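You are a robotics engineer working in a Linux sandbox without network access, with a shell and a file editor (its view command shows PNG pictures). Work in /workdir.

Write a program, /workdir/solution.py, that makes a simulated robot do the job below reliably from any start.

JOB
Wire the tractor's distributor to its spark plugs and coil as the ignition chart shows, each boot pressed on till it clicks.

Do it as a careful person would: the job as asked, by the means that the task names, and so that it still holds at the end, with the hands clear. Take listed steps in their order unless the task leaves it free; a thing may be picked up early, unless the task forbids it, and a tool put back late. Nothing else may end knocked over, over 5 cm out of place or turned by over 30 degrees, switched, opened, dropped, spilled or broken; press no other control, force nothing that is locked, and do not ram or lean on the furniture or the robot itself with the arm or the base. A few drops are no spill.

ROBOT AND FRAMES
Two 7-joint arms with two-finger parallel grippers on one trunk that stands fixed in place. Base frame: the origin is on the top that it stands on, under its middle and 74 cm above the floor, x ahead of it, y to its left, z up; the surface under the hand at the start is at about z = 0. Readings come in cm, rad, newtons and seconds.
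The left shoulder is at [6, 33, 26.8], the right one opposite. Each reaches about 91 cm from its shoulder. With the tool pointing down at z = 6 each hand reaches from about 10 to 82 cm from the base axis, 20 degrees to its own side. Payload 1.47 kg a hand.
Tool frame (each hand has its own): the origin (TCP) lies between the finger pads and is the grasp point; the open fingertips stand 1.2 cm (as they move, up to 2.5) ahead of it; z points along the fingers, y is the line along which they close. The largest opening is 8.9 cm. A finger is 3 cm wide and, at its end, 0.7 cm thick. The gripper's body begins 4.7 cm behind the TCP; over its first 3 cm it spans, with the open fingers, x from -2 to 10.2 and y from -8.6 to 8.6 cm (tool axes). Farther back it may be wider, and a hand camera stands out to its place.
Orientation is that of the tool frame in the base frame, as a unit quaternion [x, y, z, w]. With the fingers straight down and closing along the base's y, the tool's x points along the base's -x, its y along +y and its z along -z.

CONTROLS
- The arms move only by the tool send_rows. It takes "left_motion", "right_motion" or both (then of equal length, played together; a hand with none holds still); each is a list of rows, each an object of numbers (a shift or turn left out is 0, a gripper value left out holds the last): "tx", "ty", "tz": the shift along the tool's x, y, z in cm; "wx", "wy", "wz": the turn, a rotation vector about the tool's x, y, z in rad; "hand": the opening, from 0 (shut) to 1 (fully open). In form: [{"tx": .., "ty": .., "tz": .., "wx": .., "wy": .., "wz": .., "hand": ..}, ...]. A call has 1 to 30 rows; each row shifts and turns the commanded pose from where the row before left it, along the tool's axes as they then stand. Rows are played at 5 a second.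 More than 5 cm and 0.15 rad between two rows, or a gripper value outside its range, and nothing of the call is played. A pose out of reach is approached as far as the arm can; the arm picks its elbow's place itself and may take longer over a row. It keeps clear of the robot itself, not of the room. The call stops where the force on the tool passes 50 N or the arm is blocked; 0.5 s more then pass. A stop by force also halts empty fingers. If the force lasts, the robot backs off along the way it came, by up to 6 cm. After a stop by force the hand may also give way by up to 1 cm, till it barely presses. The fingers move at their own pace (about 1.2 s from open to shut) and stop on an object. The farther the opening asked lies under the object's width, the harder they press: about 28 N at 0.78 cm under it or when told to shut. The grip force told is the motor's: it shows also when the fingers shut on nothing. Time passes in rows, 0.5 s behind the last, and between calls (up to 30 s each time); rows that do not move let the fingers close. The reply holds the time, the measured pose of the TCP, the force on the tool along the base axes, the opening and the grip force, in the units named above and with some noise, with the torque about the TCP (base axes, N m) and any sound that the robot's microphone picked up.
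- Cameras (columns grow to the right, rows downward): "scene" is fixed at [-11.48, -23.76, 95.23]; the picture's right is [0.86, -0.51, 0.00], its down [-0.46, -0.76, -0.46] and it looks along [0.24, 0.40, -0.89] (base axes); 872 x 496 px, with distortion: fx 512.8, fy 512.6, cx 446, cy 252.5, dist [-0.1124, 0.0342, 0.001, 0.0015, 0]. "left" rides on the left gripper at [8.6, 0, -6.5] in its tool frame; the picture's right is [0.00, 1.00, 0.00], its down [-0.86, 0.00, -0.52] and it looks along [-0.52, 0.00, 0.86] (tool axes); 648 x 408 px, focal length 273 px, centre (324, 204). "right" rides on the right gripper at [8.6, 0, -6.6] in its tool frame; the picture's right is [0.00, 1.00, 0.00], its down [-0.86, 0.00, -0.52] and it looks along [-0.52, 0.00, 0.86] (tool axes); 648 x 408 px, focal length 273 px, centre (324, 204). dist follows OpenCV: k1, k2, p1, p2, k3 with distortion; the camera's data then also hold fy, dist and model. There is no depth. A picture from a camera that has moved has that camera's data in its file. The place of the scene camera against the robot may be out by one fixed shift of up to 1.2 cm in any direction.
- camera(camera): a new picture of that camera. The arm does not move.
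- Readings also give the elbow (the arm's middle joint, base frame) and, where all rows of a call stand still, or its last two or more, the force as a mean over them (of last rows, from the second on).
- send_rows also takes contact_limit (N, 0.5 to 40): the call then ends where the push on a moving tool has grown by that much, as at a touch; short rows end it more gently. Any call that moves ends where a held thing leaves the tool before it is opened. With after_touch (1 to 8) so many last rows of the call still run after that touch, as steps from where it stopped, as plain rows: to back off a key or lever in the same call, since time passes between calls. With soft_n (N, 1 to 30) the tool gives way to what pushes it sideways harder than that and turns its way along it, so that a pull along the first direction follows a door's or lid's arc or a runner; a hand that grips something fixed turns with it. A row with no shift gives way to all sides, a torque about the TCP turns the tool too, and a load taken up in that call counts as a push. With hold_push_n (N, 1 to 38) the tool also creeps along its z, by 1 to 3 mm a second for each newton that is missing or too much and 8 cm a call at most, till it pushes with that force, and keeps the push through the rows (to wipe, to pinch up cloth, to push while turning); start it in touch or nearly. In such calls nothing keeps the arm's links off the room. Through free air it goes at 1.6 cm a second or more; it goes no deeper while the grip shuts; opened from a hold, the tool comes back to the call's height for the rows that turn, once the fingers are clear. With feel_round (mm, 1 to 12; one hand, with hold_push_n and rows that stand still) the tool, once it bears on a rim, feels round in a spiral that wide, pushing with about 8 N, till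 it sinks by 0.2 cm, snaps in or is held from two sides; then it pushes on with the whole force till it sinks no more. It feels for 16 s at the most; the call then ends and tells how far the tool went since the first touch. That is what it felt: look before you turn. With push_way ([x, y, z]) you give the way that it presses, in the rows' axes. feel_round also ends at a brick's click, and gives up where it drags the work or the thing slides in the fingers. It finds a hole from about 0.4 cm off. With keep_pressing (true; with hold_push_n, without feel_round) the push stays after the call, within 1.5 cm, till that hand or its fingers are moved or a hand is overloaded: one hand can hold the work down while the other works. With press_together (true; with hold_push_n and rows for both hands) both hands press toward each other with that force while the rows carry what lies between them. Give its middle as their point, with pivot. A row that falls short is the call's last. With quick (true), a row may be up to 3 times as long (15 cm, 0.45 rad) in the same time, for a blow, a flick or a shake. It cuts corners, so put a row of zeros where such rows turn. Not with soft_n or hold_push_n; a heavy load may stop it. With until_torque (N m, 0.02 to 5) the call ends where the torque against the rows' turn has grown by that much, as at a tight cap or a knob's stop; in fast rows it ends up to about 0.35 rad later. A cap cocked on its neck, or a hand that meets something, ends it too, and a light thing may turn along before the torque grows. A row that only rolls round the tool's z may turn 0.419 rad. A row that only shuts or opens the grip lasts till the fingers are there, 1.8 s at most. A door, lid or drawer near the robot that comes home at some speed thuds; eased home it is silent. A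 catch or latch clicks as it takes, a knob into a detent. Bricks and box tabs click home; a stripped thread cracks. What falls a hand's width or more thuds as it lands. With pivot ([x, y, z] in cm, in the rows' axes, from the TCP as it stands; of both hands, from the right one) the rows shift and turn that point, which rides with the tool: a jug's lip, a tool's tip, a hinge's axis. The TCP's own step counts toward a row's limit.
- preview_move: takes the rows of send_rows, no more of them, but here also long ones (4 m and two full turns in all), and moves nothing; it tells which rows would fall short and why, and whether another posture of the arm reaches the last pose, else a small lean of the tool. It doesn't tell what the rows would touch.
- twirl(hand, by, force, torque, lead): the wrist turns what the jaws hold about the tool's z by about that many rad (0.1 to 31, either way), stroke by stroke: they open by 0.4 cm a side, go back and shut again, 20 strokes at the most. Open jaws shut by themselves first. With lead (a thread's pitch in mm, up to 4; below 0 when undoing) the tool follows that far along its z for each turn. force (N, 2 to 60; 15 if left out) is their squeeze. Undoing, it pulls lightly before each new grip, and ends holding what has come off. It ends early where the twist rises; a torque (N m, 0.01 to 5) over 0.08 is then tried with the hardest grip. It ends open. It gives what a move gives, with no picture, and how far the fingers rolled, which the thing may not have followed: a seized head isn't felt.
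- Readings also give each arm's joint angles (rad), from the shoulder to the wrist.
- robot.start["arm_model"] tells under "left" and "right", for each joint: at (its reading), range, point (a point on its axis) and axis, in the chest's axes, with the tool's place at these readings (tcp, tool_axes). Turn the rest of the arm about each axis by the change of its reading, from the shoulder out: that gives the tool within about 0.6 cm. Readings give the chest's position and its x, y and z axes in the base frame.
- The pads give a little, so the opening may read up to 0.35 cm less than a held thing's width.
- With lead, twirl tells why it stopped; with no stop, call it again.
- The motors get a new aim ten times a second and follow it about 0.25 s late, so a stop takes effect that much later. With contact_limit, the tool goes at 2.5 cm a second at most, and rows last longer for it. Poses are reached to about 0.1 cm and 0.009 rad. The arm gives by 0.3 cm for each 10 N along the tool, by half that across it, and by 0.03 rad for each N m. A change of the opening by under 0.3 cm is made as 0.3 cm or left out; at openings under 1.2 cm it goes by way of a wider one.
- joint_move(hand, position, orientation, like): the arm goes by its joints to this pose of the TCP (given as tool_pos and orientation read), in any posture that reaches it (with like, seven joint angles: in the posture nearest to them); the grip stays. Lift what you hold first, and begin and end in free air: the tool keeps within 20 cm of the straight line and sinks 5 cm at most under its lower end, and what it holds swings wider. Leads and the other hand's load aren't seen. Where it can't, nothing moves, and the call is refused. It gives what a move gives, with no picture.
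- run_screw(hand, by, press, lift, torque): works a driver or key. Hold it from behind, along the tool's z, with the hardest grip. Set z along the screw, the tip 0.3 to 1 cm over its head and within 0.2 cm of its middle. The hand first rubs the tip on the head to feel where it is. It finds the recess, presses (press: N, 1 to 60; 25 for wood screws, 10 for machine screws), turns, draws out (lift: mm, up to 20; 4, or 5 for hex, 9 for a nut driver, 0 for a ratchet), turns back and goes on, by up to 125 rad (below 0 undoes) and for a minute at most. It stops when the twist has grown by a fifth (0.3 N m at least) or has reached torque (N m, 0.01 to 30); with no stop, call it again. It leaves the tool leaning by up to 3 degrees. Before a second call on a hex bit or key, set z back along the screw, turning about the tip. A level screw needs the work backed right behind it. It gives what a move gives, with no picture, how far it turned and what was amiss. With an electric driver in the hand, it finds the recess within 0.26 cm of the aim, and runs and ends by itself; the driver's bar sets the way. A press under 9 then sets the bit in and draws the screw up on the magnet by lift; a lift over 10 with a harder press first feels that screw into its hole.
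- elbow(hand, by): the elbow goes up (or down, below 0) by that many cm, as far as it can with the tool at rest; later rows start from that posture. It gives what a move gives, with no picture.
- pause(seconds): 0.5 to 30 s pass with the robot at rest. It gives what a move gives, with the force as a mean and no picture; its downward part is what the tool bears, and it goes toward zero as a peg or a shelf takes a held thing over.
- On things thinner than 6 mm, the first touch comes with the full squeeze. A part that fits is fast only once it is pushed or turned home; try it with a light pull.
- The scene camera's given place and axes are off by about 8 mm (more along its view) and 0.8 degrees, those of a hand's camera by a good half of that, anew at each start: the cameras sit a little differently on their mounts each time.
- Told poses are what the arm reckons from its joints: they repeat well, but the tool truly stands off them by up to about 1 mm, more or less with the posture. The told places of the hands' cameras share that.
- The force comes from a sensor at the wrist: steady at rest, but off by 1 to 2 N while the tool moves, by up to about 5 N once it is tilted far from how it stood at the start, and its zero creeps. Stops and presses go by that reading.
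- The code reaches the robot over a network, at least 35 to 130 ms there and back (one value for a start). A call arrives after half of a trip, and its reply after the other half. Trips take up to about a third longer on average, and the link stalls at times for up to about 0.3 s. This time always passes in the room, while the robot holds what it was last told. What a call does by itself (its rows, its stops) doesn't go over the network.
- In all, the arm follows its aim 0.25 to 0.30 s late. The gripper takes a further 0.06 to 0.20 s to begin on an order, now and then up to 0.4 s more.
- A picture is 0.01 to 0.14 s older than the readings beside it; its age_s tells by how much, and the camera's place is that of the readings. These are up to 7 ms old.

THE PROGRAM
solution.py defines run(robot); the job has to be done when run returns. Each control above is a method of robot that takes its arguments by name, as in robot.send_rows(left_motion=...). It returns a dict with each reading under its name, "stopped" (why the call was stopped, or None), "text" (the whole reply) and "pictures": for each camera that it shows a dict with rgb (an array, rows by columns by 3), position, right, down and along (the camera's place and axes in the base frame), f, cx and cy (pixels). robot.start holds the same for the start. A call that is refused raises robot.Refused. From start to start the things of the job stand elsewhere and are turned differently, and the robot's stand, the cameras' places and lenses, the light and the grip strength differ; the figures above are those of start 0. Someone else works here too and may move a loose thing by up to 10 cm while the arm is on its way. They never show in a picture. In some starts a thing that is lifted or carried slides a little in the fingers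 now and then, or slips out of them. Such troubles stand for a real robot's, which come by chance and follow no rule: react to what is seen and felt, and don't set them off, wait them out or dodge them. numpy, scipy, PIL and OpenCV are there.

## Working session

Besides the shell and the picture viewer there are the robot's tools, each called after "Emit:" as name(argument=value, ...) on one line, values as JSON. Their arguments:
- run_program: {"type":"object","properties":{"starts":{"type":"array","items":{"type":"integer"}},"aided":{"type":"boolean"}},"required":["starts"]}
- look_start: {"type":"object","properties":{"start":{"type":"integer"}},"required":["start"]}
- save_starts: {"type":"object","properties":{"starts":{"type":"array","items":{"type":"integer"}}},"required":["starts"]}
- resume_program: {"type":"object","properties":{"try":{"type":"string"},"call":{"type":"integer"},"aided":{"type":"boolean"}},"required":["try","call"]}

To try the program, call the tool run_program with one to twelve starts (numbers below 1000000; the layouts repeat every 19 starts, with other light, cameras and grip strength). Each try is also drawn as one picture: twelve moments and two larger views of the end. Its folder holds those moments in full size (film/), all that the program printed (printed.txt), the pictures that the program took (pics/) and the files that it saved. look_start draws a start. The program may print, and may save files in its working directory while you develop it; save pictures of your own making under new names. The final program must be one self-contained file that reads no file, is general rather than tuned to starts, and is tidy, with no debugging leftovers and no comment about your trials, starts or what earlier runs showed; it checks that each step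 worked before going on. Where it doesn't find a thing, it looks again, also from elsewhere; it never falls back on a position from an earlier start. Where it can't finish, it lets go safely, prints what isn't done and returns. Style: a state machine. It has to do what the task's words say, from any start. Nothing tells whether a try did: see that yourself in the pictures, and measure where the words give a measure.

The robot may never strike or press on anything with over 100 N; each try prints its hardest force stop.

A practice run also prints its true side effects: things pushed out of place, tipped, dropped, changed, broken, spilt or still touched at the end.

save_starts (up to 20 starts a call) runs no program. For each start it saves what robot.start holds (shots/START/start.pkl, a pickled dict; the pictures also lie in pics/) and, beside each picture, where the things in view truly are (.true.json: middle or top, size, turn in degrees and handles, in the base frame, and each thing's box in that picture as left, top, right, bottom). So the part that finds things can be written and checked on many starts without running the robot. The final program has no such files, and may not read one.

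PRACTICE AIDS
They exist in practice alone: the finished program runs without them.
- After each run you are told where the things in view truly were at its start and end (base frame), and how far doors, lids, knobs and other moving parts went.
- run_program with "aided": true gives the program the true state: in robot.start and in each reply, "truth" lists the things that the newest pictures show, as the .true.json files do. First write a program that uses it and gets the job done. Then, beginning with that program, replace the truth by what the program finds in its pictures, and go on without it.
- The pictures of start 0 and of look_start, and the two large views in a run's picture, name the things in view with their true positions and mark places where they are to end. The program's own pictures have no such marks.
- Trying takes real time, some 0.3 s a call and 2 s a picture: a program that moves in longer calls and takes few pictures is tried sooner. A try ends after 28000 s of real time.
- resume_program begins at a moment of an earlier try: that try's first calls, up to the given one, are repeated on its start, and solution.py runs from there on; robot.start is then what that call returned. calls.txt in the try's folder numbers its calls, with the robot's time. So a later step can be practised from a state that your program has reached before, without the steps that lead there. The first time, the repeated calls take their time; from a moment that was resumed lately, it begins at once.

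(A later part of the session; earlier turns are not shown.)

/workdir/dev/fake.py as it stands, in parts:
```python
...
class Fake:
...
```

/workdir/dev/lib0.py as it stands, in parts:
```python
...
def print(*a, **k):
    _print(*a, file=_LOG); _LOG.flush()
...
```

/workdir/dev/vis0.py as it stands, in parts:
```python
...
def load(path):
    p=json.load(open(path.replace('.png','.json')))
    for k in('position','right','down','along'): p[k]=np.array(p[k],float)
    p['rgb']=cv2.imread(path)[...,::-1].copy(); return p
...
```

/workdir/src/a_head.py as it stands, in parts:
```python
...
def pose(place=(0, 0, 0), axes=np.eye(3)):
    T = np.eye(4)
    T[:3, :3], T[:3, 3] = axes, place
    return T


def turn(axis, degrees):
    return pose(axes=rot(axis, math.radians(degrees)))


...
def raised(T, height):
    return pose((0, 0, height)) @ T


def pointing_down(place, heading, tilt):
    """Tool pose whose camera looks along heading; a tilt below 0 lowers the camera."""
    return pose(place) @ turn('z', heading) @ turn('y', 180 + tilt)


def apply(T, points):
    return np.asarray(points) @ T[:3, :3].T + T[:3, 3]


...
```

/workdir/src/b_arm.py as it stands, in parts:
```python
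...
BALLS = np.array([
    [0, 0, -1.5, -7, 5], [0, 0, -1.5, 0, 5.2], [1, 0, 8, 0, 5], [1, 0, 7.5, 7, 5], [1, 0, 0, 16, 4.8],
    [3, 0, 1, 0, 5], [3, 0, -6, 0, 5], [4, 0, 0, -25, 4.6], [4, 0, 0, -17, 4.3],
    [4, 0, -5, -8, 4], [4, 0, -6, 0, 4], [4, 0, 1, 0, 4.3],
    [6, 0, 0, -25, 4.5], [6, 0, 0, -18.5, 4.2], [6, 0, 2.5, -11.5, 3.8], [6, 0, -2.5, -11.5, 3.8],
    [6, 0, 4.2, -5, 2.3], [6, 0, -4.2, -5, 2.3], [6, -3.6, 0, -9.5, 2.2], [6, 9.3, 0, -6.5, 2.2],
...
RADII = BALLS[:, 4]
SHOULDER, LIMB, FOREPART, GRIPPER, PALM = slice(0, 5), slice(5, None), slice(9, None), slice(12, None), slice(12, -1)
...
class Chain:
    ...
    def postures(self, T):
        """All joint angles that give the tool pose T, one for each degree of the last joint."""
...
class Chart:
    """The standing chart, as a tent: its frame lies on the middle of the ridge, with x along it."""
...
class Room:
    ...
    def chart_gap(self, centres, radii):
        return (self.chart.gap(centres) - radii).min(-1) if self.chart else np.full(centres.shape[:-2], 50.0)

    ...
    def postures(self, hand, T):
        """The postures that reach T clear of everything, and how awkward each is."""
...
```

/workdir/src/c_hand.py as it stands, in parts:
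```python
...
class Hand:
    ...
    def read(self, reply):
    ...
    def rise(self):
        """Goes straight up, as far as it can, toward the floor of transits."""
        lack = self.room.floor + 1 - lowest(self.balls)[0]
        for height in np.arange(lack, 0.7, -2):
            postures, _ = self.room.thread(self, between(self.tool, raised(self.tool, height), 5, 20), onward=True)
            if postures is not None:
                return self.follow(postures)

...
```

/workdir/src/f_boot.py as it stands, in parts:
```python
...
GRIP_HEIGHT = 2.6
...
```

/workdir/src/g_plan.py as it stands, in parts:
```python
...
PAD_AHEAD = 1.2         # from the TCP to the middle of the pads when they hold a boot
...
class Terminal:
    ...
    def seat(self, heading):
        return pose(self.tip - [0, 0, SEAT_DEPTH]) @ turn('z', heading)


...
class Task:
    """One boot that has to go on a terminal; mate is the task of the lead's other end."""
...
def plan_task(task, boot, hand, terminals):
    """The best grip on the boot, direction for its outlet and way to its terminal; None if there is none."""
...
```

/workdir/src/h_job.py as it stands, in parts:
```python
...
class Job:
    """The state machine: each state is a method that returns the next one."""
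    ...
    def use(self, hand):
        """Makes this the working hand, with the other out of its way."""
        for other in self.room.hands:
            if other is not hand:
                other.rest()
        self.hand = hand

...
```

```bash
cd /workdir && cat src/e_find.py src/f_boot.py
```

```text
# ---------------------------------------------------------------- finding the chart and the terminals

FIRING_ORDER = (1, 3, 4, 2)     # on the chart: clockwise from above, beginning at the tower with the white ring
RING_RADIUS, RING_DEPTH, DIGIT_DEPTH = 1.05, 2.55, 3.85     # depths count down from a terminal's tip


def find_chart(views):
    """Fits a leaning plane to the features above the bench and follows its paper to both ends."""
    cloud = []
    for a, b in itertools.combinations(views, 2):
        ray_a, ray_b = (view.rays(pixels) for view, pixels in zip((a, b), matches(a, b)))
        points, miss, reach = crossing(a.place, ray_a, b.place, ray_b)
        sure = (np.abs(miss) * a.f < 1) & (reach > 8) & (reach < 80) & ((ray_a * ray_b).sum(1) < 0.99)
        cloud += [p for p in points[sure] if 3 < p[2] < 40]
    cloud = np.array(cloud).reshape(-1, 3)
    if len(cloud) < 50:
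        raise Trouble('the chart is not found')
    trios = cloud[np.random.default_rng(0).integers(len(cloud), size=(3000, 3))]
    normals = unit(np.cross(trios[:, 1] - trios[:, 0], trios[:, 2] - trios[:, 0]) + 1e-9)
    lying_on = np.abs(cloud @ normals.T - (normals * trios[:, 0]).sum(1)) < 0.4
    face = cloud[lying_on[:, (lying_on.sum(0) * (np.abs(np.abs(normals[:, 2]) - 0.45) < 0.3)).argmax()]]
    if len(face) < 50:
        raise Trouble('the chart is not found')
    middle = face.mean(0)
    normal = np.linalg.svd(face - middle, full_matrices=False)[2][2]
    normal *= np.sign(normal[2])
    along = unit(np.cross([0, 0, 1], normal))
    upward = np.cross(normal, along)
    steps, heights = np.arange(-45, 45, 0.5), np.arange(1, 40, 0.5)
    grid = middle + steps[:, None, None] * along + ((heights - middle[2]) / upward[2])[:, None] * upward
    seen = np.array([view.colours(grid) for view in views if (view.place - middle) @ normal > 5])
    lit = seen.max(-1) > 70
    pale = lit & (np.ptp(seen, axis=-1) < 0.09 * seen.sum(-1))
    paper = ndimage.binary_closing(pale.sum(0) > 0.7 * lit.sum(0) + 0.4, np.ones((3, 3)))
    paper = ndimage.label(ndimage.binary_opening(ndimage.binary_fill_holes(paper), np.ones((4, 4))))[0]
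    paper = paper == np.bincount(paper.ravel(), paper.ravel() > 0).argmax()
    low, high = steps[paper.sum(1) > 0.25 * paper.sum(1).max()][[0, -1]]
    top = max(heights[paper.sum(0) > 0.25 * paper.sum(0).max()][-1], np.percentile(face[:, 2], 95)) + 1
    ridge = middle + along * (low + high) / 2 + upward * (top - middle[2]) / upward[2]
    return Chart(pose(ridge) @ turn('z', bearing(along)), (high - low) / 2 + 1, math.acos(normal[2]))


def find_tips(views):
    """Places at which brass spots from several views meet, the best supported first."""
    views = [view for view in views if len(view.brass)]
    guesses = [np.zeros((0, 3))]
    for a, b in itertools.combinations(views, 2):
        ray_a, ray_b = a.rays(a.brass)[:, None], b.rays(b.brass)[None]
        points, miss, reach = crossing(a.place, ray_a, b.place, ray_b)
        wide = (ray_a * ray_b).sum(-1) < 0.98
        guesses.append(points[wide & (np.abs(miss) * a.f < 1.2) & (reach > 8) & (reach < 55) & (points[..., 2] > 4)])
    guesses = np.concatenate(guesses)
    misses = [norm(view.project(guesses)[:, None] - view.brass, axis=2) for view in views]
    tips = []
    while len(guesses):
        votes = sum(np.clip(1.5 - miss.min(1) / 2, 0, 1) for miss in misses)
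        best = votes.argmax()
        if votes[best] < 2.7:
            break
        weights, pulls = np.zeros((3, 3)), np.zeros(3)
        for view, miss in zip(views, misses):
            spot = miss[best].argmin()
            if miss[best, spot] < 3:
                ray = view.rays(view.brass[spot])[0]
                weight = (np.eye(3) - np.outer(ray, ray)) / norm(guesses[best] - view.place) ** 2
                weights, pulls = weights + weight, pulls + weight @ view.place
                miss[:, spot] = np.inf
        tip = np.linalg.solve(weights, pulls)
        if all(norm(tip - other) > 1 for other in tips):
            tips.append(tip)
    return tips


def group_tips(tips):
    """Sorts the tips into the cap's centre, its four towers (clockwise), the row of plugs and the coil's."""
    def level_with(tip, among):
        return [p for p in among if p is not tip and abs(p[2] - tip[2]) < 0.6]

    for centre in tips:
        towers = sorted(level_with(centre, tips), key=lambda p: norm(p - centre))[:4]
        spokes = [p - centre for p in towers]
        if len(towers) == 4 and norm(sum(spokes)) < 1.2 and np.ptp(norm(spokes, axis=1)) < 0.7:
            break
    else:
        raise Trouble('the distributor is not found')
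    towers.sort(key=lambda p: -bearing(p - centre))
    others = [p for p in tips if norm(p - centre) > norm(spokes[-1]) + 1]
    for first, last in itertools.combinations(others, 2):
        thirds = np.linspace(first, last, 4)
        plugs = [min(others, key=lambda p: norm(p - spot)) for spot in thirds]
        if norm(last - first) > 9 and abs(last[2] - first[2]) < 0.8 and norm(plugs - thirds, axis=1).max() < 0.6:
            break
    else:
        raise Trouble('the spark plugs are not found')
    others = [p for p in others if segment_gap(p, first, last) > 3]
    for coil in others:
        beside = [p for p in others if p is not coil and norm(p[:2] - coil[:2]) < 3]
        if beside and all(p[2] < coil[2] - 0.5 for p in beside):
            return centre, towers, plugs, coil
    raise Trouble('the coil is not found')


def ringed_tower(towers, views):
    """Which tower has the white ring round its foot."""
    def whiteness(tip, view):
        round_it = np.radians(bearing(view.place - tip) + np.linspace(-60, 60, 13))
        spokes = np.stack([np.cos(round_it), np.sin(round_it), 0 * round_it], 1)
        band = tip - [0, 0, RING_DEPTH] + (RING_RADIUS + np.linspace(-0.15, 0.15, 5))[:, None, None] * spokes
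        return np.median(view.colours(band)[..., 1:].min(-1).max(0))

    seen = np.array([[whiteness(tip, view) for tip in towers] for view in views])
    seen = seen[(seen > 20).all(1)]
    if len(seen) >= 3:
        scores = np.median(seen / np.median(seen, axis=1, keepdims=True), axis=0)
        if scores.max() > 1.25 * np.sort(scores)[-2]:
            return scores.argmax()
    raise Trouble('the white ring is not made out')


def numbered_plugs(plugs, views):
    """The plugs in the order of the digits beside them."""
    along = unit((plugs[-1] - plugs[0]) * [1, 1, 0])
    across, pitch = np.cross(along, [0, 0, 1]), norm(plugs[1] - plugs[0])
    steps = np.arange(-pitch / 2, pitch / 2, 0.1)
    grid = steps[None, :, None] * along + steps[:, None, None] * across - [0, 0, DIGIT_DEPTH]
    patches = [[view.colours(tip + grid).min(-1) for view in views if norm(view.place - tip) < 36] for tip in plugs]

    def likeness(digit, quarters, tip_patches):
        ink = cv2.putText(np.zeros((110, 100), np.uint8), str(digit), (20, 85), cv2.FONT_HERSHEY_SIMPLEX, 3, 255, 12)
        glyph = np.rot90(cv2.GaussianBlur(cv2.resize(np.float32(ink), (20, 22), interpolation=cv2.INTER_AREA), (0, 0), 0.7), quarters)
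        fits = [cv2.matchTemplate(patch, glyph.copy(), cv2.TM_CCOEFF_NORMED).max() for patch in tip_patches]
        return np.mean(np.sort(fits + [0, 0])[-2:])

    forward, backward = (max(sum(likeness(d, quarters, p) for d, p in zip(digits, patches)) for quarters in range(4))
                         for digits in ((1, 2, 3, 4), (4, 3, 2, 1)))
    if abs(forward - backward) < 0.2:
        raise Trouble('the numbers of the plugs are not made out')
    return plugs if forward > backward else plugs[::-1]


# ---------------------------------------------------------------- finding the boots and leads

def circles(axis, height, sections):
    """Points on circles round the x or z axis of a boot; each section is a place on that axis and a radius."""
    t = np.linspace(0, 2 * np.pi, 24, endpoint=False)
    points = np.concatenate([np.c_[r * np.cos(t), r * np.sin(t), np.full(24, at)] for at, r in sections])
    return (points if axis == 'z' else points[:, ::-1]) + [0, 0, height]


BOOT_PARTS = (circles('z', 0, [(0, 0.88), (3.45, 0.9), (3.7, 0.7)]), circles('x', 2.9, [(0.5, 0.58), (1.9, 0.45)]))
CABLE_ROOT = circles('x', 2.9, [(1.9, 0.35)])
GRIP_HEIGHT = 2.6
BOOT_MIDDLE, BOOT_OUTLET = np.array([0, 0, 1.9]), np.array([1.9, 0, 2.9])


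@dataclass(eq=False)
class Lead:
    colour: str
    ends: list      # where the middles of its boots are, the one nearer the robot first


def cable_masks(rgb):
    red, green, blue = np.moveaxis(rgb, -1, 0)
    return {'orange': (red > 80) & (green < 0.63 * red) & (blue < 0.7 * green),
            'blue': (blue > 60) & (blue > 1.35 * green) & (blue > 1.3 * red)}


def outline(view, boot):
    """Points of the boot (in its own frame) along its outline in the view, and the outline's normals there."""
    flats = [np.float32(view.project(apply(boot, part))) for part in BOOT_PARTS]
    hulls = [cv2.convexHull(flat, returnPoints=False)[:, 0] for flat in flats]
    points, normals = [], []
    for k, (part, flat, hull) in enumerate(zip(BOOT_PARTS, flats, hulls)):
        loop = np.append(hull, hull[0])
        sides = np.diff(flat[loop], axis=0)
        run = np.r_[0, np.cumsum(norm(sides, axis=1))]
        at = np.linspace(0, run[-1], 40 if k else 80, endpoint=False)
        spots = np.stack([np.interp(at, run, column) for column in part[loop].T], 1)
        sides = sides[np.minimum(np.searchsorted(run, at, 'right') - 1, len(sides) - 1)]
        other = flats[1 - k][hulls[1 - k]]
        free = [cv2.pointPolygonTest(other, tuple(p), True) < -0.7 for p in view.project(apply(boot, spots))]
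        points.append(spots[free])
        normals.append(unit(sides[free, ::-1] * [1, -1] + 1e-9))
    eye = unit(apply(inv(boot), view.place) - BOOT_OUTLET)
    if 0.25 < eye[0] < 0.9:
        near = CABLE_ROOT[unit(CABLE_ROOT - BOOT_OUTLET) @ unit(eye * [0, 1, 1]) > 0.7]
        points.append(near)
        normals.append(unit(view.project(apply(boot, near + [0.3, 0, 0])) - view.project(apply(boot, near))))
    return np.concatenate(points), np.concatenate(normals)


def edges(view, boot, reach):
    """Looks across the outline, up to reach cm, for the step from black to lighter.

    Gives the outline's points and normals where there is one, the pixels of the steps, and the share found."""
    points, normals = outline(view, boot)
    pixels = view.project(apply(boot, points))
    span = int(np.clip(round(reach * view.f / norm(boot[:3, 3] - view.place)), 2, 30))
    steps = np.arange(-span - 2, span + 2.1, 0.5)
    lines = np.float32(pixels[:, None] + steps[:, None] * normals[:, None])
    profile = cv2.remap(view.value, lines, None, cv2.INTER_LINEAR)
    inner, outer, slope = profile[:, :-8], profile[:, 8:], profile[:, 6:-2] - profile[:, 2:-6]
    fitting = (inner > 0) & (inner < 1.15 * view.black) & (outer > np.maximum(1.5 * inner + 10, view.black))
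    best = (slope * fitting * (1 - 0.4 * np.abs(steps[4:-4]) / span)).argmax(1)
    found = fitting[np.arange(len(best)), best]
    weight = np.maximum(slope, 0) ** 2 * (np.abs(np.arange(slope.shape[1]) - best[:, None]) <= 3) + 1e-9
    pixels = pixels + normals * (weight @ steps[4:-4] / weight.sum(1))[:, None]
    return points[found], normals[found], pixels[found], found.mean()


def fit_boot(views, guess, doubt=None, reaches=(0.8, 0.5, 0.3, 0.2)):
    """Moves the boot from guess till its outline lies on the edges in the views.

    doubt gives a new pose's distances from what is expected, in standard deviations.
    Returns the pose and the share of the outline that lies on an edge in each view."""
    boot = guess
    for reach in reaches:
        found = [edges(view, boot, reach) for view in views]

        def misses(T):
            return [((view.project(apply(T, points)) - pixels) * normals).sum(1)
                    for view, (points, normals, pixels, _) in zip(views, found)]

        def residuals(T):
            near = six_of(inv(boot) @ T) / [1, 1, 1, 0.5, 0.5, 0.5]
            return np.concatenate(misses(T)), np.r_[near, doubt(T) if doubt else []]

        fitted = boot
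        for _ in range(3):
            edge, prior = residuals(fitted)
            weight = np.r_[0.7 / np.hypot(1, edge / (5 * reach)) ** 2, np.ones(len(prior))]
            now = np.r_[edge, prior]
            slopes = np.stack([np.concatenate(residuals(fitted @ nudge(d))) - now for d in np.eye(6) * 1e-3], 1) * 1e3
            fitted = fitted @ nudge(-np.linalg.lstsq(slopes * weight[:, None], now * weight, rcond=None)[0])
        boot = fitted
    shares = [share * (np.abs(miss) < 1).mean() if len(miss) else 0 for miss, (*_, share) in zip(misses(boot), found)]
    return boot, np.array(shares)


def cable_share(views, boot, colour):
    """In what share of the views the cable shows where it should leave the boot."""
    root = apply(boot, BOOT_OUTLET + np.linspace(0.1, 0.9, 5)[:, None] * [1, 0, 0])
    return np.mean([cable_masks(view.colours(root[None]))[colour].any() for view in views])


def find_boot(views, guesses, colour):
    """The best of the fits from the guesses, or None if no two views bear it out."""
    def rated(boot, shares):
        return np.sort(shares)[-3:].mean() + 0.3 * cable_share(views, boot, colour), np.sort(shares)[-2], boot

    rough = [rated(*fit_boot(views, guess, reaches=(1, 0.5, 0.3))) for guess in guesses]
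    _, second, boot = rated(*fit_boot(views, max(rough, key=lambda fit: fit[0])[2], reaches=(0.3, 0.2, 0.2)))
    return boot if second > 0.55 and cable_share(views, boot, colour) > 0.3 else None


def standing(middle):
    """Guesses for an upright boot whose outlet may point anywhere."""
    return [pose(middle) @ turn('z', yaw) @ pose(-BOOT_MIDDLE) for yaw in range(0, 360, 45)]


def held_boot(view, expected):
    """The boot's pose in the tool's frame, or None if it isn't made out; it can slide and turn between the pads."""
    tool = view.told @ inv(view.hand.mount)
    pinch = pose((0, 0, GRIP_HEIGHT))

    def doubt(boot):
        change = six_of(inv(expected @ pinch) @ inv(tool) @ boot @ pinch)
        return change / [0.08, 0.05, 0.5, 0.005, 0.12, 0.3]

    guesses = [tool @ expected @ pose((0, 0, -slide)) for slide in (0, 0.7, 1.4)]
    fits = [fit_boot([view], guess, doubt, (0.5, 0.3, 0.2)) for guess in guesses]
    boot, shares = max(fits, key=lambda fit: fit[1][0] - 0.001 * (doubt(fit[0]) ** 2).sum())
    return inv(tool) @ boot if shares[0] > 0.15 else None


def cable_ends(view):
    """For each stretch of cable in the view: its colour and the places of the boot-sized black blobs it touches."""
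    black = cv2.morphologyEx(np.uint8(view.value < view.black), cv2.MORPH_OPEN, np.ones((3, 3)))
    _, blobs, stats, middles = cv2.connectedComponentsWithStats(black)
    places = np.array([view.at_height(pixel, 2.7) for pixel in middles])
    reach = norm(places - view.place, axis=1)
    area = stats[:, cv2.CC_STAT_AREA] * (reach / view.f) ** 2 * ((places - view.place) @ view.pose[:3, 2] / reach) ** 3
    sized = (area > 2) & (area < 10) & (reach < 60)
    for colour, mask in cable_masks(view.rgb).items():
        count, stretches, sizes, _ = cv2.connectedComponentsWithStats(cv2.dilate(np.uint8(mask), np.ones((3, 3))))
        for k in range(1, count):
            if sizes[k, cv2.CC_STAT_AREA] > 40:
                touched = np.unique(blobs[cv2.dilate(np.uint8(stretches == k), np.ones((5, 5))) > 0])
                yield colour, [places[i] for i in touched if sized[i]]


def find_leads(views):
    """The leads on the bench: pairs of boots that several views show joined by one stretch of cable."""
    sightings = {}
    for view in views:
        for colour, ends in cable_ends(view):
            if len(ends) == 2 and norm(ends[0] - ends[1]) > 10:
                sightings.setdefault(colour, []).append(sorted(ends, key=lambda end: norm(end[:2])))
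    leads = []
    for colour, pairs in sightings.items():
        pairs = np.array(pairs)
        while len(pairs):
            alike = norm(pairs[:, None] - pairs, axis=3).max(2) < 2
            same = alike[alike.sum(1).argmax()]
            if same.sum() < 2:
                break
            leads.append(Lead(colour, list(np.median(pairs[same], 0))))
            pairs = pairs[norm(pairs - leads[-1].ends, axis=2).min(1) > 2.5]
    return leads
```

```bash
cd /workdir && cat src/g_plan.py src/h_job.py; cat dev/hook.py dev/mk.sh dev/s0.py dev/off.py dev/fake.py; cat /tmp/t9.py
```

```text
# ---------------------------------------------------------------- planning a boot's way

SEAT_DEPTH = 2.1        # how far below a terminal's tip the mouth of a seated boot lies
PAD_AHEAD = 1.2         # from the TCP to the middle of the pads when they hold a boot
HOVER = 4.5             # height of a carried boot over its seat
CABLE_REACH = 36        # the farthest that the two boots of a lead may be apart


@dataclass(eq=False)
class Terminal:
    name: str
    tip: np.ndarray
    boot: np.ndarray = None     # the pose of the boot on it, once that has clicked

    def seat(self, heading):
        return pose(self.tip - [0, 0, SEAT_DEPTH]) @ turn('z', heading)


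@dataclass(eq=False)
class Task:
    """One boot that has to go on a terminal; mate is the task of the lead's other end."""
    colour: str
    place: np.ndarray
    terminal: Terminal
    mate: 'Task' = None

    @property
    def done(self):
        return self.terminal.boot is not None


@dataclass
class Plan:
    hand: Hand
    grip: np.ndarray        # the tool's pose in the boot's frame
    seat: np.ndarray
    approach: np.ndarray    # postures down to the boot
    carry: np.ndarray       # postures from the lift to above the seat


def outlet_costs(task, terminals, room):
    """How bad each direction of the outlet is, for the cable and for the terminals still to be wired."""
    tip = task.terminal.tip
    if not task.mate.done:
        return {bearing(task.mate.place - tip) + off: (off / 8) ** 2 for off in (0, -15, 15, -30, 30)}
    others = [t for t in terminals if t is not task.terminal]
    tips = np.array([t.tip[:2] for t in others])
    bare = tips[[t.boot is None and norm(t.tip - tip) < 7 for t in others]]
    columns = np.array([hand.chain.shoulder[:2] for hand in room.hands])
    nearest, parallel = tips[norm(tips - tip[:2], axis=1).argmin()], bearing(task.mate.terminal.boot[:, 0])
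    costs = {}
    for heading in bearing(nearest - tip[:2]) + np.arange(0, 360, 15):
        out = apply(task.terminal.seat(heading), (8, 0, 0))[:2]
        lacks = np.r_[3.3 - segment_gap(tips, tip[:2], out), 5.5 - segment_gap(columns, tip[:2], out),
                      3.5 - segment_gap(bare, out, task.mate.terminal.tip[:2])]
        costs[heading] = (wrap(heading - parallel) / 30) ** 2 + 16 * (np.maximum(lacks, 0) ** 2).sum()
    return costs


def carry_ways(boot, seat, swing, height):
    """Ways for a boot to above its seat, upright and turning by swing: rows of x, y, z and heading."""
    start, end = boot[:3, 3] + [0, 0, 6], seat[:3, 3] + [0, 0, HOVER]
    across = unit(np.cross(end - start, [0, 0, 1]) + 1e-9)
    count = max(4, math.ceil(norm(end - start) / 6), math.ceil(abs(swing) / 22))
    t = np.linspace(0, 1, count + 1)
    for bulge, haste in itertools.product((0, 5, -5, 10, -10, 15, -15), (0, 0.7, -0.7)):
        places = start + np.outer(t, end - start) + np.outer(4 * t * (1 - t), across * bulge)
        places[1:, 2] = np.interp(norm(places[1:, :2] - start[:2], axis=1), [0, 8], [start[2], max(height, start[2])])
        headings = bearing(boot[:, 0]) + swing * (t + haste * t * (1 - t))
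        yield np.c_[places, headings]


def plan_task(task, boot, hand, terminals):
    """The best grip on the boot, direction for its outlet and way to its terminal; None if there is none."""
    room = hand.room
    anchor = task.mate.terminal.tip if task.mate.done else task.mate.place
    height = task.terminal.tip[2] - SEAT_DEPTH + HOVER + 3 * task.mate.done
    outlets = outlet_costs(task, terminals, room)
    options = []
    for side, tilt in itertools.product((0, 180), (0, -15, -25)):
        grip = pointing_down((0, 0, GRIP_HEIGHT), side, tilt) @ pose((0, 0, -PAD_AHEAD))
        at_boot = room.postures(hand, boot @ grip)[1].min(initial=np.inf)
        for heading in sorted(outlets, key=outlets.get)[:6]:
            seat = task.terminal.seat(heading)
            at_seat = room.postures(hand, seat @ grip)[1].min(initial=np.inf)
            short = wrap(heading - bearing(boot[:, 0]))
            for swing in (short, short - math.copysign(360, short)):
                fixed = outlets[heading] - tilt / 8 + side / 360 + (swing / 180) ** 2 + at_boot + at_seat
                if abs(swing) < 250 and fixed < np.inf:
                    options.append((fixed, grip, seat, swing))

    def roughness(way, grip):
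        """A cheap cost of a way, from the gripper's clearance and the cable's stretch alone."""
        tools = [pose(row[:3]) @ turn('z', row[3]) @ grip for row in way]
        centres = np.array([apply(T, BALLS[GRIPPER, 1:4]) for T in tools])
        gaps = np.minimum(room.chart_gap(centres, RADII[GRIPPER]), room.stand_gap(centres, RADII[GRIPPER]) + 1)
        stretch = norm(way[:, :3] + BOOT_MIDDLE - anchor, axis=1)
        return (0.03 * (np.maximum(8 - gaps, 0) ** 2).sum() + 0.05 * norm(np.diff(way[:, :3], axis=0), axis=1).sum()
                + 2 * max(stretch.max() - max(CABLE_REACH, stretch[0], stretch[-1]), 0) ** 2), tools

    trials = []
    for fixed, grip, seat, swing in sorted(options, key=lambda option: option[0])[:30]:
        ways = sorted((roughness(way, grip) for way in carry_ways(boot, seat, swing, height)), key=lambda way: way[0])
        trials += [(fixed + rough + rank / 2, grip, seat, tools) for rank, (rough, tools) in enumerate(ways[:5])]
    best, least = None, np.inf
    for fixed, grip, seat, tools in sorted(trials, key=lambda trial: trial[0]):
        if fixed + 1 > least:
            break
        approach = [raised(boot @ grip, h) for h in (11, 7.5, 4, 0, 3)]
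        ending = [raised(seat @ grip, h) for h in (HOVER, 0, 7)]
        postures, cost = room.thread(hand, approach + tools + ending)
        if DEBUG: print('      ', 'toward' if grip[0,0]>0 else 'away  ', round(np.degrees(np.arccos(-grip[2,2]))), round(bearing(seat[:,0])), len(tools), tools[len(tools)//2][:2,3], '%.1f %.1f' % (fixed, cost / 8))
        if fixed + cost / 8 < least:
            best, least = Plan(hand, grip, seat, postures[:3], postures[5:-2]), fixed + cost / 8
    return best


# ---------------------------------------------------------------- the job

# Where a hand looks from in the survey: x, y from the middle of the bench toward its own side, heading, tilt.
STATIONS = ((22, 38, 270, 10), (24, 26, 240, 0), (26, 18, 180, 5), (22, 10, 90, 10), (24, -4, 90, 15),
            (26, -6, 170, 0), (22, -16, 110, -10))
BENCH_MIDDLE, SURVEY_HEIGHT = 20, 37
OPEN, AJAR = 0.42, 0.3


class Job:
    """The state machine: each state is a method that returns the next one."""

    def __init__(self, robot):
        self.room = Room()
        self.room.hands = [Hand(robot, side, self.room) for side in ('left', 'right')]
        self.leads, self.terminals, self.tasks = [], [], []
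        self.task = self.hand = self.plan = self.boot = self.held = None
        self.close_views, self.rounds = [], 0

    @property
    def views(self):
        return [view for hand in self.room.hands for view in hand.views]

    def use(self, hand):
        """Makes this the working hand, with the other out of its way."""
        for other in self.room.hands:
            if other is not hand:
                other.rest()
        self.hand = hand

    def survey(self):
        for hand in self.room.hands:
            hand.rise()
        for hand, sign in zip(self.room.hands[::-1], (-1, 1)):
            self.use(hand)
            for x, y, heading, tilt in STATIONS:
                place = (x + 4 * self.rounds, BENCH_MIDDLE + sign * (y + 5 * self.rounds), SURVEY_HEIGHT)
                if hand.visit([pointing_down(place, sign * heading, tilt)]):
                    hand.views.append(hand.look())
            calibrate(hand)
        self.room.chart = find_chart(self.views)
        self.leads = find_leads(self.views)
        self.tips = find_tips(self.views)
        self.room.floor = max(tip[2] for tip in self.tips) + 5
        return self.study

    def study(self):
        middle = np.mean(self.tips, 0)
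        for hand in self.room.hands:
            self.use(hand)
            hand.views += hand.look_round(middle, 14, 4)
            calibrate(hand)
        centre, towers, plugs, coil = group_tips(find_tips(self.views))
        near = [view for view in self.views if norm(view.place - centre) < 32]
        first = ringed_tower(towers, near)
        plugs = numbered_plugs(plugs, self.views)
        pairs = [(Terminal(f'plug {n}', plugs[n - 1]), Terminal(f'tower {n}', towers[(first + FIRING_ORDER.index(n)) % 4]))
                 for n in (4, 3, 2, 1)]
        pairs.append((Terminal('the coil', coil), Terminal('the centre tower', centre)))
        self.terminals = [terminal for pair in pairs for terminal in pair]
        self.room.posts = [(tip, 7, tip[2] - 0.5) for tip in plugs] + [(centre, 5, centre[2] + 1.8), (coil, 2.5, coil[2] + 1.8)]
        orange = [lead for lead in self.leads if lead.colour == 'orange']
        blue = [lead for lead in self.leads if lead.colour == 'blue']
        order = linear_sum_assignment([[norm(lead.ends[1] - plug.tip) ** 2 for lead in orange] for plug, _ in pairs[:4]])[1]
        for lead, pair in zip([orange[i] for i in order] + blue, pairs):
            first, second = (Task(lead.colour, end, terminal) for end, terminal in zip(lead.ends, pair))
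            first.mate, second.mate = second, first
            self.tasks += [first, second]
        return self.choose

    def choose(self):
        self.task = next((task for task in self.tasks if not task.done), None)
        return self.locate if self.task else self.finish

    def locate(self):
        task = self.task
        self.use(min(self.room.hands, key=lambda hand: norm(hand.chain.shoulder - task.place)))
        self.hand.rise()
        self.close_views = self.hand.look_round(task.place, 16, 2)
        self.boot = find_boot(self.close_views, standing(task.place), task.colour)
        if self.boot is None:
            raise Trouble('the boot is not made out')
        return self.prepare

    def prepare(self):
        self.plan = plan_task(self.task, self.boot, self.hand, self.terminals)
        if self.plan is None:
            raise Trouble('no way to the terminal')
        return self.grasp

    def grasp(self):
        hand, plan = self.hand, self.plan
        hand.travel(plan.approach[0])
        hand.grip(OPEN)
        hand.follow(plan.approach[1:])
        self.boot = find_boot(self.close_views + [hand.look()], [self.boot], self.task.colour)
        if self.boot is None:
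            raise Trouble('the boot is no longer where it was')
        goal = self.boot @ plan.grip
        hand.move_freely(raised(goal, 3.5))
        if not hand.move(goal, 0.7, contact_limit=10):
            raise Trouble('the fingers met something beside the boot')
        hand.grip(0.0)
        if not 1.5 < hand.width < 2:
            raise Trouble('the fingers did not close on the boot')
        self.held = inv(plan.grip)
        hand.move(raised(hand.aim, 3), 1)
        self.check_hold()
        return self.carry

    def check_hold(self):
        seen = held_boot(self.hand.look(), self.held)
        if seen is not None:
            self.held = seen

    def carry(self):
        self.hand.follow(self.plan.carry)
        self.check_hold()
        return self.press

    def press(self):
        hand, seat = self.hand, self.plan.seat
        goal = seat @ inv(self.held)
        hand.move_freely(raised(goal, SEAT_DEPTH + 1))
        hand.sounds.clear()
        zero = hand.force[2]
        hand.move(raised(goal, 0.6), 0.2, contact_limit=5)
        while 'snap' not in hand.sounds and hand.force[2] - zero < 34 and hand.aim[2, 3] > goal[2, 3] - 2:
            hand.move(raised(hand.aim, -0.3))
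        if 'snap' not in hand.sounds:
            raise Trouble('no click')
        self.task.terminal.boot = seat
        return self.release

    def release(self):
        hand = self.hand
        hand.move(raised(hand.aim, 0.03 * max(hand.force[2], 0)))
        hand.grip(AJAR)
        self.held = None
        hand.move(raised(hand.aim, 4), 1.5)
        return self.choose

    def finish(self):
        for hand in self.room.hands:
            hand.rest()


def run(robot):
    job = Job(robot)
    state = job.survey
    while state:
        state = state()
_LOG = open('log.txt', 'w')
np.set_printoptions(precision=2, suppress=True, linewidth=200)
def log(*a): print(*a, file=_LOG); _LOG.flush()
cd /workdir; cat src/*.py > solution.py; if [ -n "$1" ]; then cat dev/hook.py dev/$1.py >> solution.py; fi
DEBUG=0
import sys,glob,json,pickle,time
for f in sorted(glob.glob('/workdir/src/*.py')): exec(compile(open(f).read(),f,'exec'))
sys.path.insert(0,'/workdir/dev')
from mont import mont
np.set_printoptions(precision=2,suppress=True,linewidth=190)
class H:
    def __init__(s,side): s.side=side; s.correction=np.eye(4); s.views=[]
def loadview(h,f):
    p=json.load(open(f.replace('.png','.json'))); p['rgb']=cv2.imread(f)[...,::-1]; v=View(h,p); v.name=f.split('/')[-1][:-4]; return v
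def loadrun(d):
    hs={k:H(k) for k in('left','right')}
    for k,h in hs.items(): h.views=[loadview(h,f) for f in sorted(glob.glob(f'{d}/pics/*{k}.png'))]
    return hs
TIPS=dict(T1=(4.38,22.62,9.8),T3=(9.62,22.62,9.8),T4=(9.62,17.38,9.8),T2=(4.38,17.38,9.8),TC=(7,20,9.8),CO=(9,3,11.3),P1=(20.2,33.5,10.05),P2=(20.2,24.5,10.05),P3=(20.2,15.5,10.05),P4=(20.2,6.5,10.05))
TT=np.array(list(TIPS.values()))
S23=[24,27,36,31,26,29,32,33,35,39]
import pickle,sys,time,numpy as np
src=open('/workdir/solution.py').read().replace("_LOG = open('log.txt', 'w')","import sys; _LOG=sys.stdout")
exec(src)
class Fake:
    class Refused(Exception): pass
    def __init__(s,n=2):
        s.start=pickle.load(open(f'/workdir/shots/{n}/start.pkl','rb')); s.rep=dict(s.start); s.ch={k:Chain(s.start,k) for k in('left','right')}; s.t=0; s.n=0
    def put(s,side,q):
        T=s.ch[side].tool(q); s.t+=np.abs(q-np.array(s.rep[side+'_joint angles'])).max()/0.4; s.n+=1
        s.rep[side+'_joint angles']=q; s.rep[side+'_tool_pos']=T[:3,3]; s.rep[side+'_orientation']=Rotation.from_matrix(T[:3,:3]).as_quat(); return s.rep
    def joint_move(s,hand,position,orientation,like): return s.put(hand,np.array(like))
    def send_rows(s,**k):
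        side='left' if 'left_motion' in k else 'right'; q=np.array(s.rep[side+'_joint angles']); T=s.ch[side].tool(q)
        for r in k[side+'_motion']:
            T=T@nudge(np.array([r.get(a,0) for a in('tx','ty','tz','wx','wy','wz')])); Q=s.ch[side].postures(T); q=Q[norm(Q-q,axis=1).argmin()]
        return s.put(side,q)
    def camera(s,camera): return s.start
exec(open('/workdir/dev/fake.py').read())
import sys
def chart(x,y,yaw): return Chart(pose((x,y,13.3))@turn('z',yaw)@pose((0,5.7,14.2)),21.8,math.radians(60))
TI=dict(T1=(4.38,22.62,9.8),T3=(9.62,22.62,9.8),T4=(9.62,17.38,9.8),T2=(4.38,17.38,9.8),TC=(7,20,9.8),CO=(9,3,11.3),P1=(20.2,33.5,10.05),P2=(20.2,24.5,10.05),P3=(20.2,15.5,10.05),P4=(20.2,6.5,10.05))
for ch in [(39.9,16.2,-93),(50.9,32.2,-88),(49.2,10,-97)][:int(sys.argv[1])]:
    f=Fake(2); job=Job(f); room=job.room; room.chart=chart(*ch); room.floor=16.3
    T={k:Terminal(k,np.array(v)) for k,v in TI.items()}
    room.posts=[(T[k].tip,7,9.5) for k in('P1','P2','P3','P4')]+[(T['TC'].tip,5,11.6),(T['CO'].tip,2.5,13.1)]
    for y,a,b,yaw in [(-10,'P4','T4',175),(47,'P3','T3',-98),(53,'P2','T2',-115),(59,'P1','T1',-130),(-16,'CO','TC',143)]:
        A,B=Task('o',np.array([1.5,y,2.7]),T[a]),Task('o',np.array([33.4,y,2.7]),T[b]); A.mate,B.mate=B,A
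        for t,boot in((A,pose((1.5,y,0.8))),(B,pose((33.5,y,0.9))@turn('z',yaw)@turn('y',-12))):
            job.use(room.hands[y<0]); h=job.hand; h.rise(); t0=time.time(); n0=f.n; s0=f.t
            h.look=lambda: type('V',(),dict(place=(h.tool@h.mount)[:3,3]))
            h.look_round(t.place,16,2); t1=time.time()
            p=plan_task(t,boot,h,list(T.values()))
            if p is None: print(t.terminal.name,'NONE'); t.terminal.boot=t.terminal.seat(0); continue
            t2=time.time(); h.travel(p.approach[0]); n1=f.n; s1=f.t; h.follow(p.approach[1:]); h.follow(p.carry)
            P,Rr,_=h.chain.frames(p.carry); psi=np.degrees(np.unwrap(np.arctan2(-Rr[:,1,0],-Rr[:,0,0])))
            print(t.terminal.name,'toward' if p.grip[0,0]>0 else 'away  ','tilt %3.0f'%np.degrees(np.arccos(-p.grip[2,2])),'outlet %4.0f'%bearing(p.seat[:,0]),'psi %4.0f..%4.0f'%(psi[0],psi[-1]),'mid',P[len(P)//2].round(0),'q',p.carry[-1],'| look %.1fs plan %.1fs'%(t1-t0,t2-t1),'hops',n1-n0,f.n-n1,'%.0fs'%(s1-s0))
            t.terminal.boot=p.seat
```

```bash
cd /workdir && sh dev/mk.sh s0 && time python3 /tmp/t9.py 3; ls shots; ls dev; ls runs | tail -30
```

```text
P4 away   tilt   0 outlet  -51 psi    0.. -51 mid [19. -7. 16.] q [ 1.94 -0.11 -0.7   2.33 -0.09  0.89 -0.95] | look 0.6s plan 0.9s hops 4 6 7s
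T4 NONE
P3 away   tilt   0 outlet   67 psi    0..  67 mid [25. 37. 16.] q [-0.16 -0.38  0.83  2.5  -2.79 -0.94  1.6 ] | look 0.8s plan 2.3s hops 4 6 12s
T3 away   tilt  15 outlet   75 psi  -98..-285 mid [24. 30. 19.] q [ 1.12 -1.26  0.31  3.01  0.14  1.59 -0.65] | look 0.5s plan 6.6s hops 4 6 16s
P2 away   tilt   0 outlet   65 psi   -0..  65 mid [25. 41. 16.] q [ 1.28 -0.54 -0.5   2.68  2.84 -0.97  2.16] | look 0.8s plan 0.9s hops 5 6 13s
T2 toward tilt  15 outlet  -45 psi   65.. 135 mid [19. 28. 19.] q [ 1.24 -0.99  0.18  2.94  0.28  1.42  0.46] | look 0.7s plan 4.2s hops 4 7 14s
P1 away   tilt   0 outlet   63 psi    0..  63 mid [21. 47. 16.] q [ 0.57 -0.61 -0.37  2.75  2.89 -0.98  1.49] | look 0.7s plan 1.3s hops 6 5 13s
T1 away   tilt  25 outlet   45 psi -130..-315 mid [22. 36. 19.] q [-0.86  0.98  2.92  2.93 -0.25  1.62 -0.11] | look 0.8s plan 6.7s hops 4 10 10s
CO toward tilt   0 outlet  -38 psi  180.. 142 mid [14. -5. 17.] q [-0.89 -0.29  2.23  1.97 -2.87 -1.01 -1.27] | look 0.7s plan 1.2s hops 7 5 14s
TC toward tilt  15 outlet  -90 psi  -37..  90 mid [17.  6. 19.] q [ 0.26  0.49  1.37  2.15 -0.75  0.73 -2.64] | look 0.5s plan 0.8s hops 7 7 9s
P4 away   tilt   0 outlet  -51 psi    0.. -51 mid [19. -7. 16.] q [ 1.94 -0.11 -0.7   2.33 -0.09  0.89 -0.95] | look 0.5s plan 0.7s hops 4 6 7s
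T4 toward tilt   0 outlet  -60 psi   -5.. 120 mid [20.  6. 19.] q [ 0.31  1.19  1.69  1.91 -1.17  1.55 -2.99] | look 0.6s plan 1.0s hops 3 8 9s
P3 away   tilt   0 outlet   67 psi    0..  67 mid [25. 37. 16.] q [-0.16 -0.38  0.83  2.5  -2.79 -0.94  1.6 ] | look 0.7s plan 2.1s hops 4 6 12s
T3 away   tilt  15 outlet   75 psi  -98..-285 mid [28. 27. 19.] q [ 1.12 -1.26  0.31  3.01  0.14  1.59 -0.65] | look 0.5s plan 5.7s hops 5 6 14s
P2 away   tilt   0 outlet   65 psi   -0..  65 mid [25. 41. 16.] q [ 1.28 -0.54 -0.5   2.68  2.84 -0.97  2.16] | look 0.7s plan 0.9s hops 5 6 13s
T2 toward tilt   0 outlet  -45 psi   65.. 135 mid [23. 25. 19.] q [ 2.12 -1.4  -0.42  3.05 -0.41  1.48  1.3 ] | look 0.8s plan 3.0s hops 4 7 14s
P1 away   tilt   0 outlet   63 psi    0..  63 mid [21. 47. 16.] q [ 0.57 -0.61 -0.37  2.75  2.89 -0.98  1.49] | look 0.7s plan 1.2s hops 6 5 15s
T1 away   tilt  25 outlet   45 psi -130..-315 mid [26. 32. 19.] q [ 1.76 -1.    0.28  2.95  0.04  1.57 -0.5 ] | look 0.6s plan 2.5s hops 4 8 10s
CO toward tilt   0 outlet  -38 psi  180.. 142 mid [14. -5. 17.] q [-0.89 -0.29  2.23  1.97 -2.87 -1.01 -1.27] | look 0.8s plan 1.2s hops 7 5 14s
TC toward tilt  15 outlet  -90 psi  -37..  90 mid [17.  6. 19.] q [ 0.26  0.49  1.37  2.15 -0.75  0.73 -2.64] | look 0.5s plan 0.8s hops 6 7 10s
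P4 away   tilt   0 outlet  -51 psi    0.. -51 mid [19. -7. 16.] q [ 1.94 -0.11 -0.7   2.33 -0.09  0.89 -0.95] | look 0.5s plan 0.8s hops 4 6 7s
T4 toward tilt   0 outlet  -60 psi   -5.. 120 mid [20.  6. 19.] q [ 0.31  1.19  1.69  1.91 -1.17  1.55 -2.99] | look 0.6s plan 1.3s hops 3 8 9s
P3 away   tilt   0 outlet   67 psi    0..  67 mid [25. 37. 16.] q [-0.16 -0.38  0.83  2.5  -2.79 -0.94  1.6 ] | look 0.7s plan 2.3s hops 4 6 12s
T3 away   tilt  15 outlet   75 psi  -98..-285 mid [28. 27. 19.] q [ 1.12 -1.26  0.31  3.01  0.14  1.59 -0.65] | look 0.5s plan 5.7s hops 4 6 14s
P2 away   tilt   0 outlet   65 psi   -0..  65 mid [25. 41. 16.] q [ 1.28 -0.54 -0.5   2.68  2.84 -0.97  2.16] | look 0.8s plan 0.9s hops 5 6 13s
T2 toward tilt   0 outlet  -45 psi   65.. 135 mid [23. 25. 19.] q [ 2.12 -1.4  -0.42  3.05 -0.41  1.48  1.3 ] | look 0.7s plan 3.2s hops 4 7 14s
P1 away   tilt   0 outlet   63 psi    0..  63 mid [21. 47. 16.] q [ 0.57 -0.61 -0.37  2.75  2.89 -0.98  1.49] | look 0.7s plan 1.2s hops 6 5 15s
T1 away   tilt  25 outlet   45 psi -130..-315 mid [29. 29. 19.] q [ 1.76 -1.    0.28  2.95  0.04  1.57 -0.5 ] | look 0.6s plan 1.7s hops 4 7 10s
CO toward tilt   0 outlet  -38 psi  180.. 142 mid [14. -5. 17.] q [-0.89 -0.29  2.23  1.97 -2.87 -1.01 -1.27] | look 0.7s plan 1.2s hops 7 5 14s
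TC toward tilt  15 outlet  -90 psi  -37..  90 mid [17.  6. 19.] q [ 0.26  0.49  1.37  2.15 -0.75  0.73 -2.64] | look 0.5s plan 0.7s hops 6 7 10s
0
1
10
11
12
13
14
15
16
17
18
2
3
4
5
6
7
8
9
ba0.py
chain.py
e1.py
e10.py
e11.py
e12.py
e13.py
e14.py
e15.py
e16.py
e17.py
e18.py
e2.py
e3.py
e4.py
e5.py
e6.py
e7.py
e8.py
e9.py
fake.py
hook.py
kin.py
len0.py
lib0.py
mk.sh
mont.py
off.py
plan.py
prim0.py
prim1.py
s0.py
s1.py
vis0.py
010_start2
011_start2
012_start2
013_start2
014_start2
015_start2
016_start2
017_start2
018_start2
019_start5
020_start2
021_start2
022_start21
022_start22
022_start23
022_start25
022_start28
022_start30
022_start34
022_start37
023_start24
023_start26
023_start27
023_start29
023_start31
023_start32
023_start33
023_start35
023_start36
023_start39
real	1m25.617s
user	1m18.365s
sys	0m1.402s
```

View /workdir/start0/pics/000_scene.png

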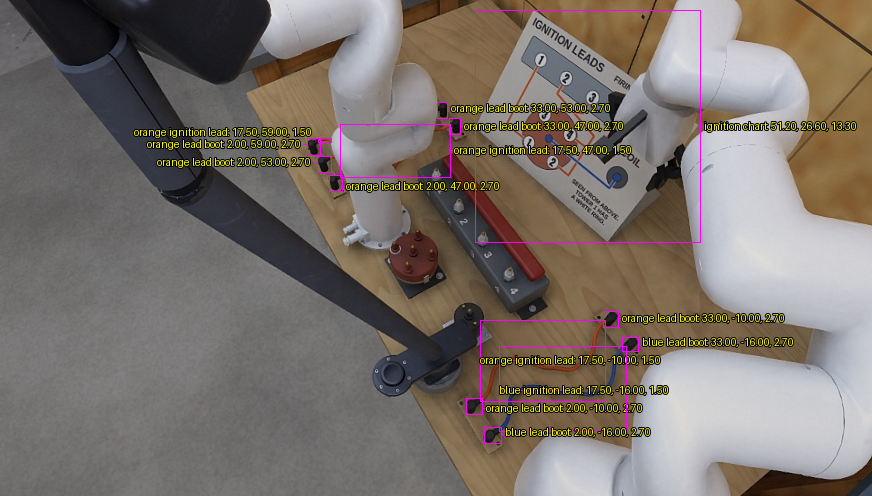

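```bash
cd /workdir && cat > /tmp/t10.py <<'E'
exec(open('/workdir/dev/fake.py').read())
DEBUG=1
def chart(x,y,yaw): return Chart(pose((x,y,13.3))@turn('z',yaw)@pose((0,5.7,14.2)),21.8,math.radians(60))
TI=dict(T1=(4.38,22.62,9.8),T3=(9.62,22.62,9.8),T4=(9.62,17.38,9.8),T2=(4.38,17.38,9.8),TC=(7,20,9.8),CO=(9,3,11.3),P1=(20.2,33.5,10.05),P2=(20.2,24.5,10.05),P3=(20.2,15.5,10.05),P4=(20.2,6.5,10.05))
ch=(39.9,16.2,-93)
f=Fake(2); job=Job(f); room=job.room; room.chart=chart(*ch); room.floor=16.3
T={k:Terminal(k,np.array(v)) for k,v in TI.items()}
room.posts=[(T[k].tip,7,9.5) for k in('P1','P2','P3','P4')]+[(T['TC'].tip,5,11.6),(T['CO'].tip,2.5,13.1)]
y,a,b,yaw=(-10,'P4','T4',175)
A,B=Task('o',np.array([1.5,y,2.7]),T[a]),Task('o',np.array([33.4,y,2.7]),T[b]); A.mate,B.mate=B,A
T[a].boot=T[a].seat(-51)
boot=pose((33.5,y,0.9))@turn('z',yaw)@turn('y',-12)
job.use(room.hands[1]); h=job.hand; h.rise()
p=plan_task(B,boot,h,list(T.values()))
for side in (0,180):
  for tilt in (0,-15,-25,15):
    grip = pointing_down((0, 0, GRIP_HEIGHT), side, tilt) @ pose((0, 0, -PAD_AHEAD))
    out=[]
    for hh in (11,7.5,4,0):
        Tt=raised(boot@grip,hh); c=apply(Tt,BALLS[GRIPPER,1:4])[None]
        out.append((len(room.postures(h,Tt)[0]), round(float(room.chart_gap(c,RADII[GRIPPER])[0]),1)))
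    print(side,tilt,out)
E
python3 /tmp/t10.py; python3 - <<'E'
import json,glob
for n in range(19):
    t=json.load(open(glob.glob(f'/workdir/shots/{n}/pics/*scene.true.json')[0]))
    t=t if isinstance(t,list) else t.get('things',t)
    for x in t:
        if 'chart' in str(x.get('name','')): print(n,x)
E
```

```text
0 0 [(365, 1.8), (0, 0.1), (0, -1.5), (0, -1.7)]
0 -15 [(0, -0.0), (0, -1.3), (0, -1.7), (0, -1.7)]
0 -25 [(0, -1.2), (0, -1.6), (0, -1.6), (0, -1.6)]
0 15 [(390, 2.8), (387, 1.5), (0, -0.2), (0, -1.8)]
180 0 [(365, 1.8), (0, 0.1), (0, -1.5), (0, -1.7)]
180 -15 [(404, 2.9), (401, 1.5), (0, -0.2), (0, -1.8)]
180 -25 [(405, 3.0), (405, 2.2), (406, 0.6), (0, -1.3)]
180 15 [(0, -0.0), (0, -1.3), (0, -1.7), (0, -1.7)]
0 {'name': 'ignition chart', 'centre': [51.2, 26.6, 13.3], 'size': [42.0, 19.3, 26.5], 'yaw': -80.0, 'tilt': 0, 'foot_top_z': [0.0, 26.5], 'box': [475, 10, 700, 242]}
1 {'name': 'ignition chart', 'centre': [44.5, 20.2, 13.3], 'size': [42.0, 19.3, 26.5], 'yaw': -96.0, 'tilt': 0, 'foot_top_z': [0.0, 26.5], 'box': [465, 154, 607, 313]}
2 {'name': 'ignition chart', 'centre': [52.4, 18.1, 13.3], 'size': [42.0, 19.3, 26.5], 'yaw': -86.0, 'tilt': 0, 'foot_top_z': [0.0, 26.5], 'box': [377, -20, 637, 180]}
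3 {'name': 'ignition chart', 'centre': [49.4, 19.2, 13.3], 'size': [42.0, 19.3, 26.5], 'yaw': -81.0, 'tilt': 0, 'foot_top_z': [0.0, 26.5], 'box': [308, 160, 433, 283]}
4 {'name': 'ignition chart', 'centre': [53.7, 10.2, 13.3], 'size': [42.0, 19.3, 26.5], 'yaw': -103.0, 'tilt': 0, 'foot_top_z': [0.0, 26.5], 'box': [497, 104, 691, 283]}
5 {'name': 'ignition chart', 'centre': [39.9, 16.2, 13.3], 'size': [42.0, 19.3, 26.5], 'yaw': -93.0, 'tilt': 0, 'foot_top_z': [0.0, 26.5], 'box': [361, 21, 600, 228]}
6 {'name': 'ignition chart', 'centre': [49.8, 20.4, 13.3], 'size': [42.0, 19.3, 26.5], 'yaw': -97.0, 'tilt': 0, 'foot_top_z': [0.0, 26.5], 'box': [476, 113, 662, 283]}
7 {'name': 'ignition chart', 'centre': [50.9, 32.2, 13.3], 'size': [42.0, 19.3, 26.5], 'yaw': -88.0, 'tilt': 0, 'foot_top_z': [0.0, 26.5], 'box': [192, 123, 425, 308]}
8 {'name': 'ignition chart', 'centre': [49.2, 10.0, 13.3], 'size': [42.0, 19.3, 26.5], 'yaw': -97.0, 'tilt': 0, 'foot_top_z': [0.0, 26.5], 'box': [503, 169, 690, 329]}
9 {'name': 'ignition chart', 'centre': [52.2, 21.7, 13.3], 'size': [42.0, 19.3, 26.5], 'yaw': -106.0, 'tilt': 0, 'foot_top_z': [0.0, 26.5], 'box': [458, 127, 632, 277]}
10 {'name': 'ignition chart', 'centre': [48.6, 27.1, 13.3], 'size': [42.0, 19.3, 26.5], 'yaw': -85.0, 'tilt': 0, 'foot_top_z': [0.0, 26.5], 'box': [251, 126, 418, 285]}
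11 {'name': 'ignition chart', 'centre': [52.0, 21.7, 13.3], 'size': [42.0, 19.3, 26.5], 'yaw': -81.0, 'tilt': 0, 'foot_top_z': [0.0, 26.5], 'box': [264, 133, 424, 278]}
12 {'name': 'ignition chart', 'centre': [42.3, 20.2, 13.3], 'size': [42.0, 19.3, 26.5], 'yaw': -93.0, 'tilt': 0, 'foot_top_z': [0.0, 26.5], 'box': [453, 169, 571, 300]}
13 {'name': 'ignition chart', 'centre': [47.5, 19.7, 13.3], 'size': [42.0, 19.3, 26.5], 'yaw': -89.0, 'tilt': 0, 'foot_top_z': [0.0, 26.5], 'box': [484, 112, 697, 303]}
14 {'name': 'ignition chart', 'centre': [52.9, 27.6, 13.3], 'size': [42.0, 19.3, 26.5], 'yaw': -80.0, 'tilt': 0, 'foot_top_z': [0.0, 26.5], 'box': [464, 0, 682, 217]}
15 {'name': 'ignition chart', 'centre': [52.5, 26.0, 13.3], 'size': [42.0, 19.3, 26.5], 'yaw': -101.0, 'tilt': 0, 'foot_top_z': [0.0, 26.5], 'box': [439, 136, 652, 306]}
16 {'name': 'ignition chart', 'centre': [52.1, 25.0, 13.3], 'size': [42.0, 19.3, 26.5], 'yaw': -103.0, 'tilt': 0, 'foot_top_z': [0.0, 26.5], 'box': [449, 58, 626, 238]}
17 {'name': 'ignition chart', 'centre': [45.6, 15.6, 13.3], 'size': [42.0, 19.3, 26.5], 'yaw': -106.0, 'tilt': 0, 'foot_top_z': [0.0, 26.5], 'box': [451, 174, 592, 295]}
18 {'name': 'ignition chart', 'centre': [51.3, 18.9, 13.3], 'size': [42.0, 19.3, 26.5], 'yaw': -81.0, 'tilt': 0, 'foot_top_z': [0.0, 26.5], 'box': [459, 70, 719, 345]}
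```

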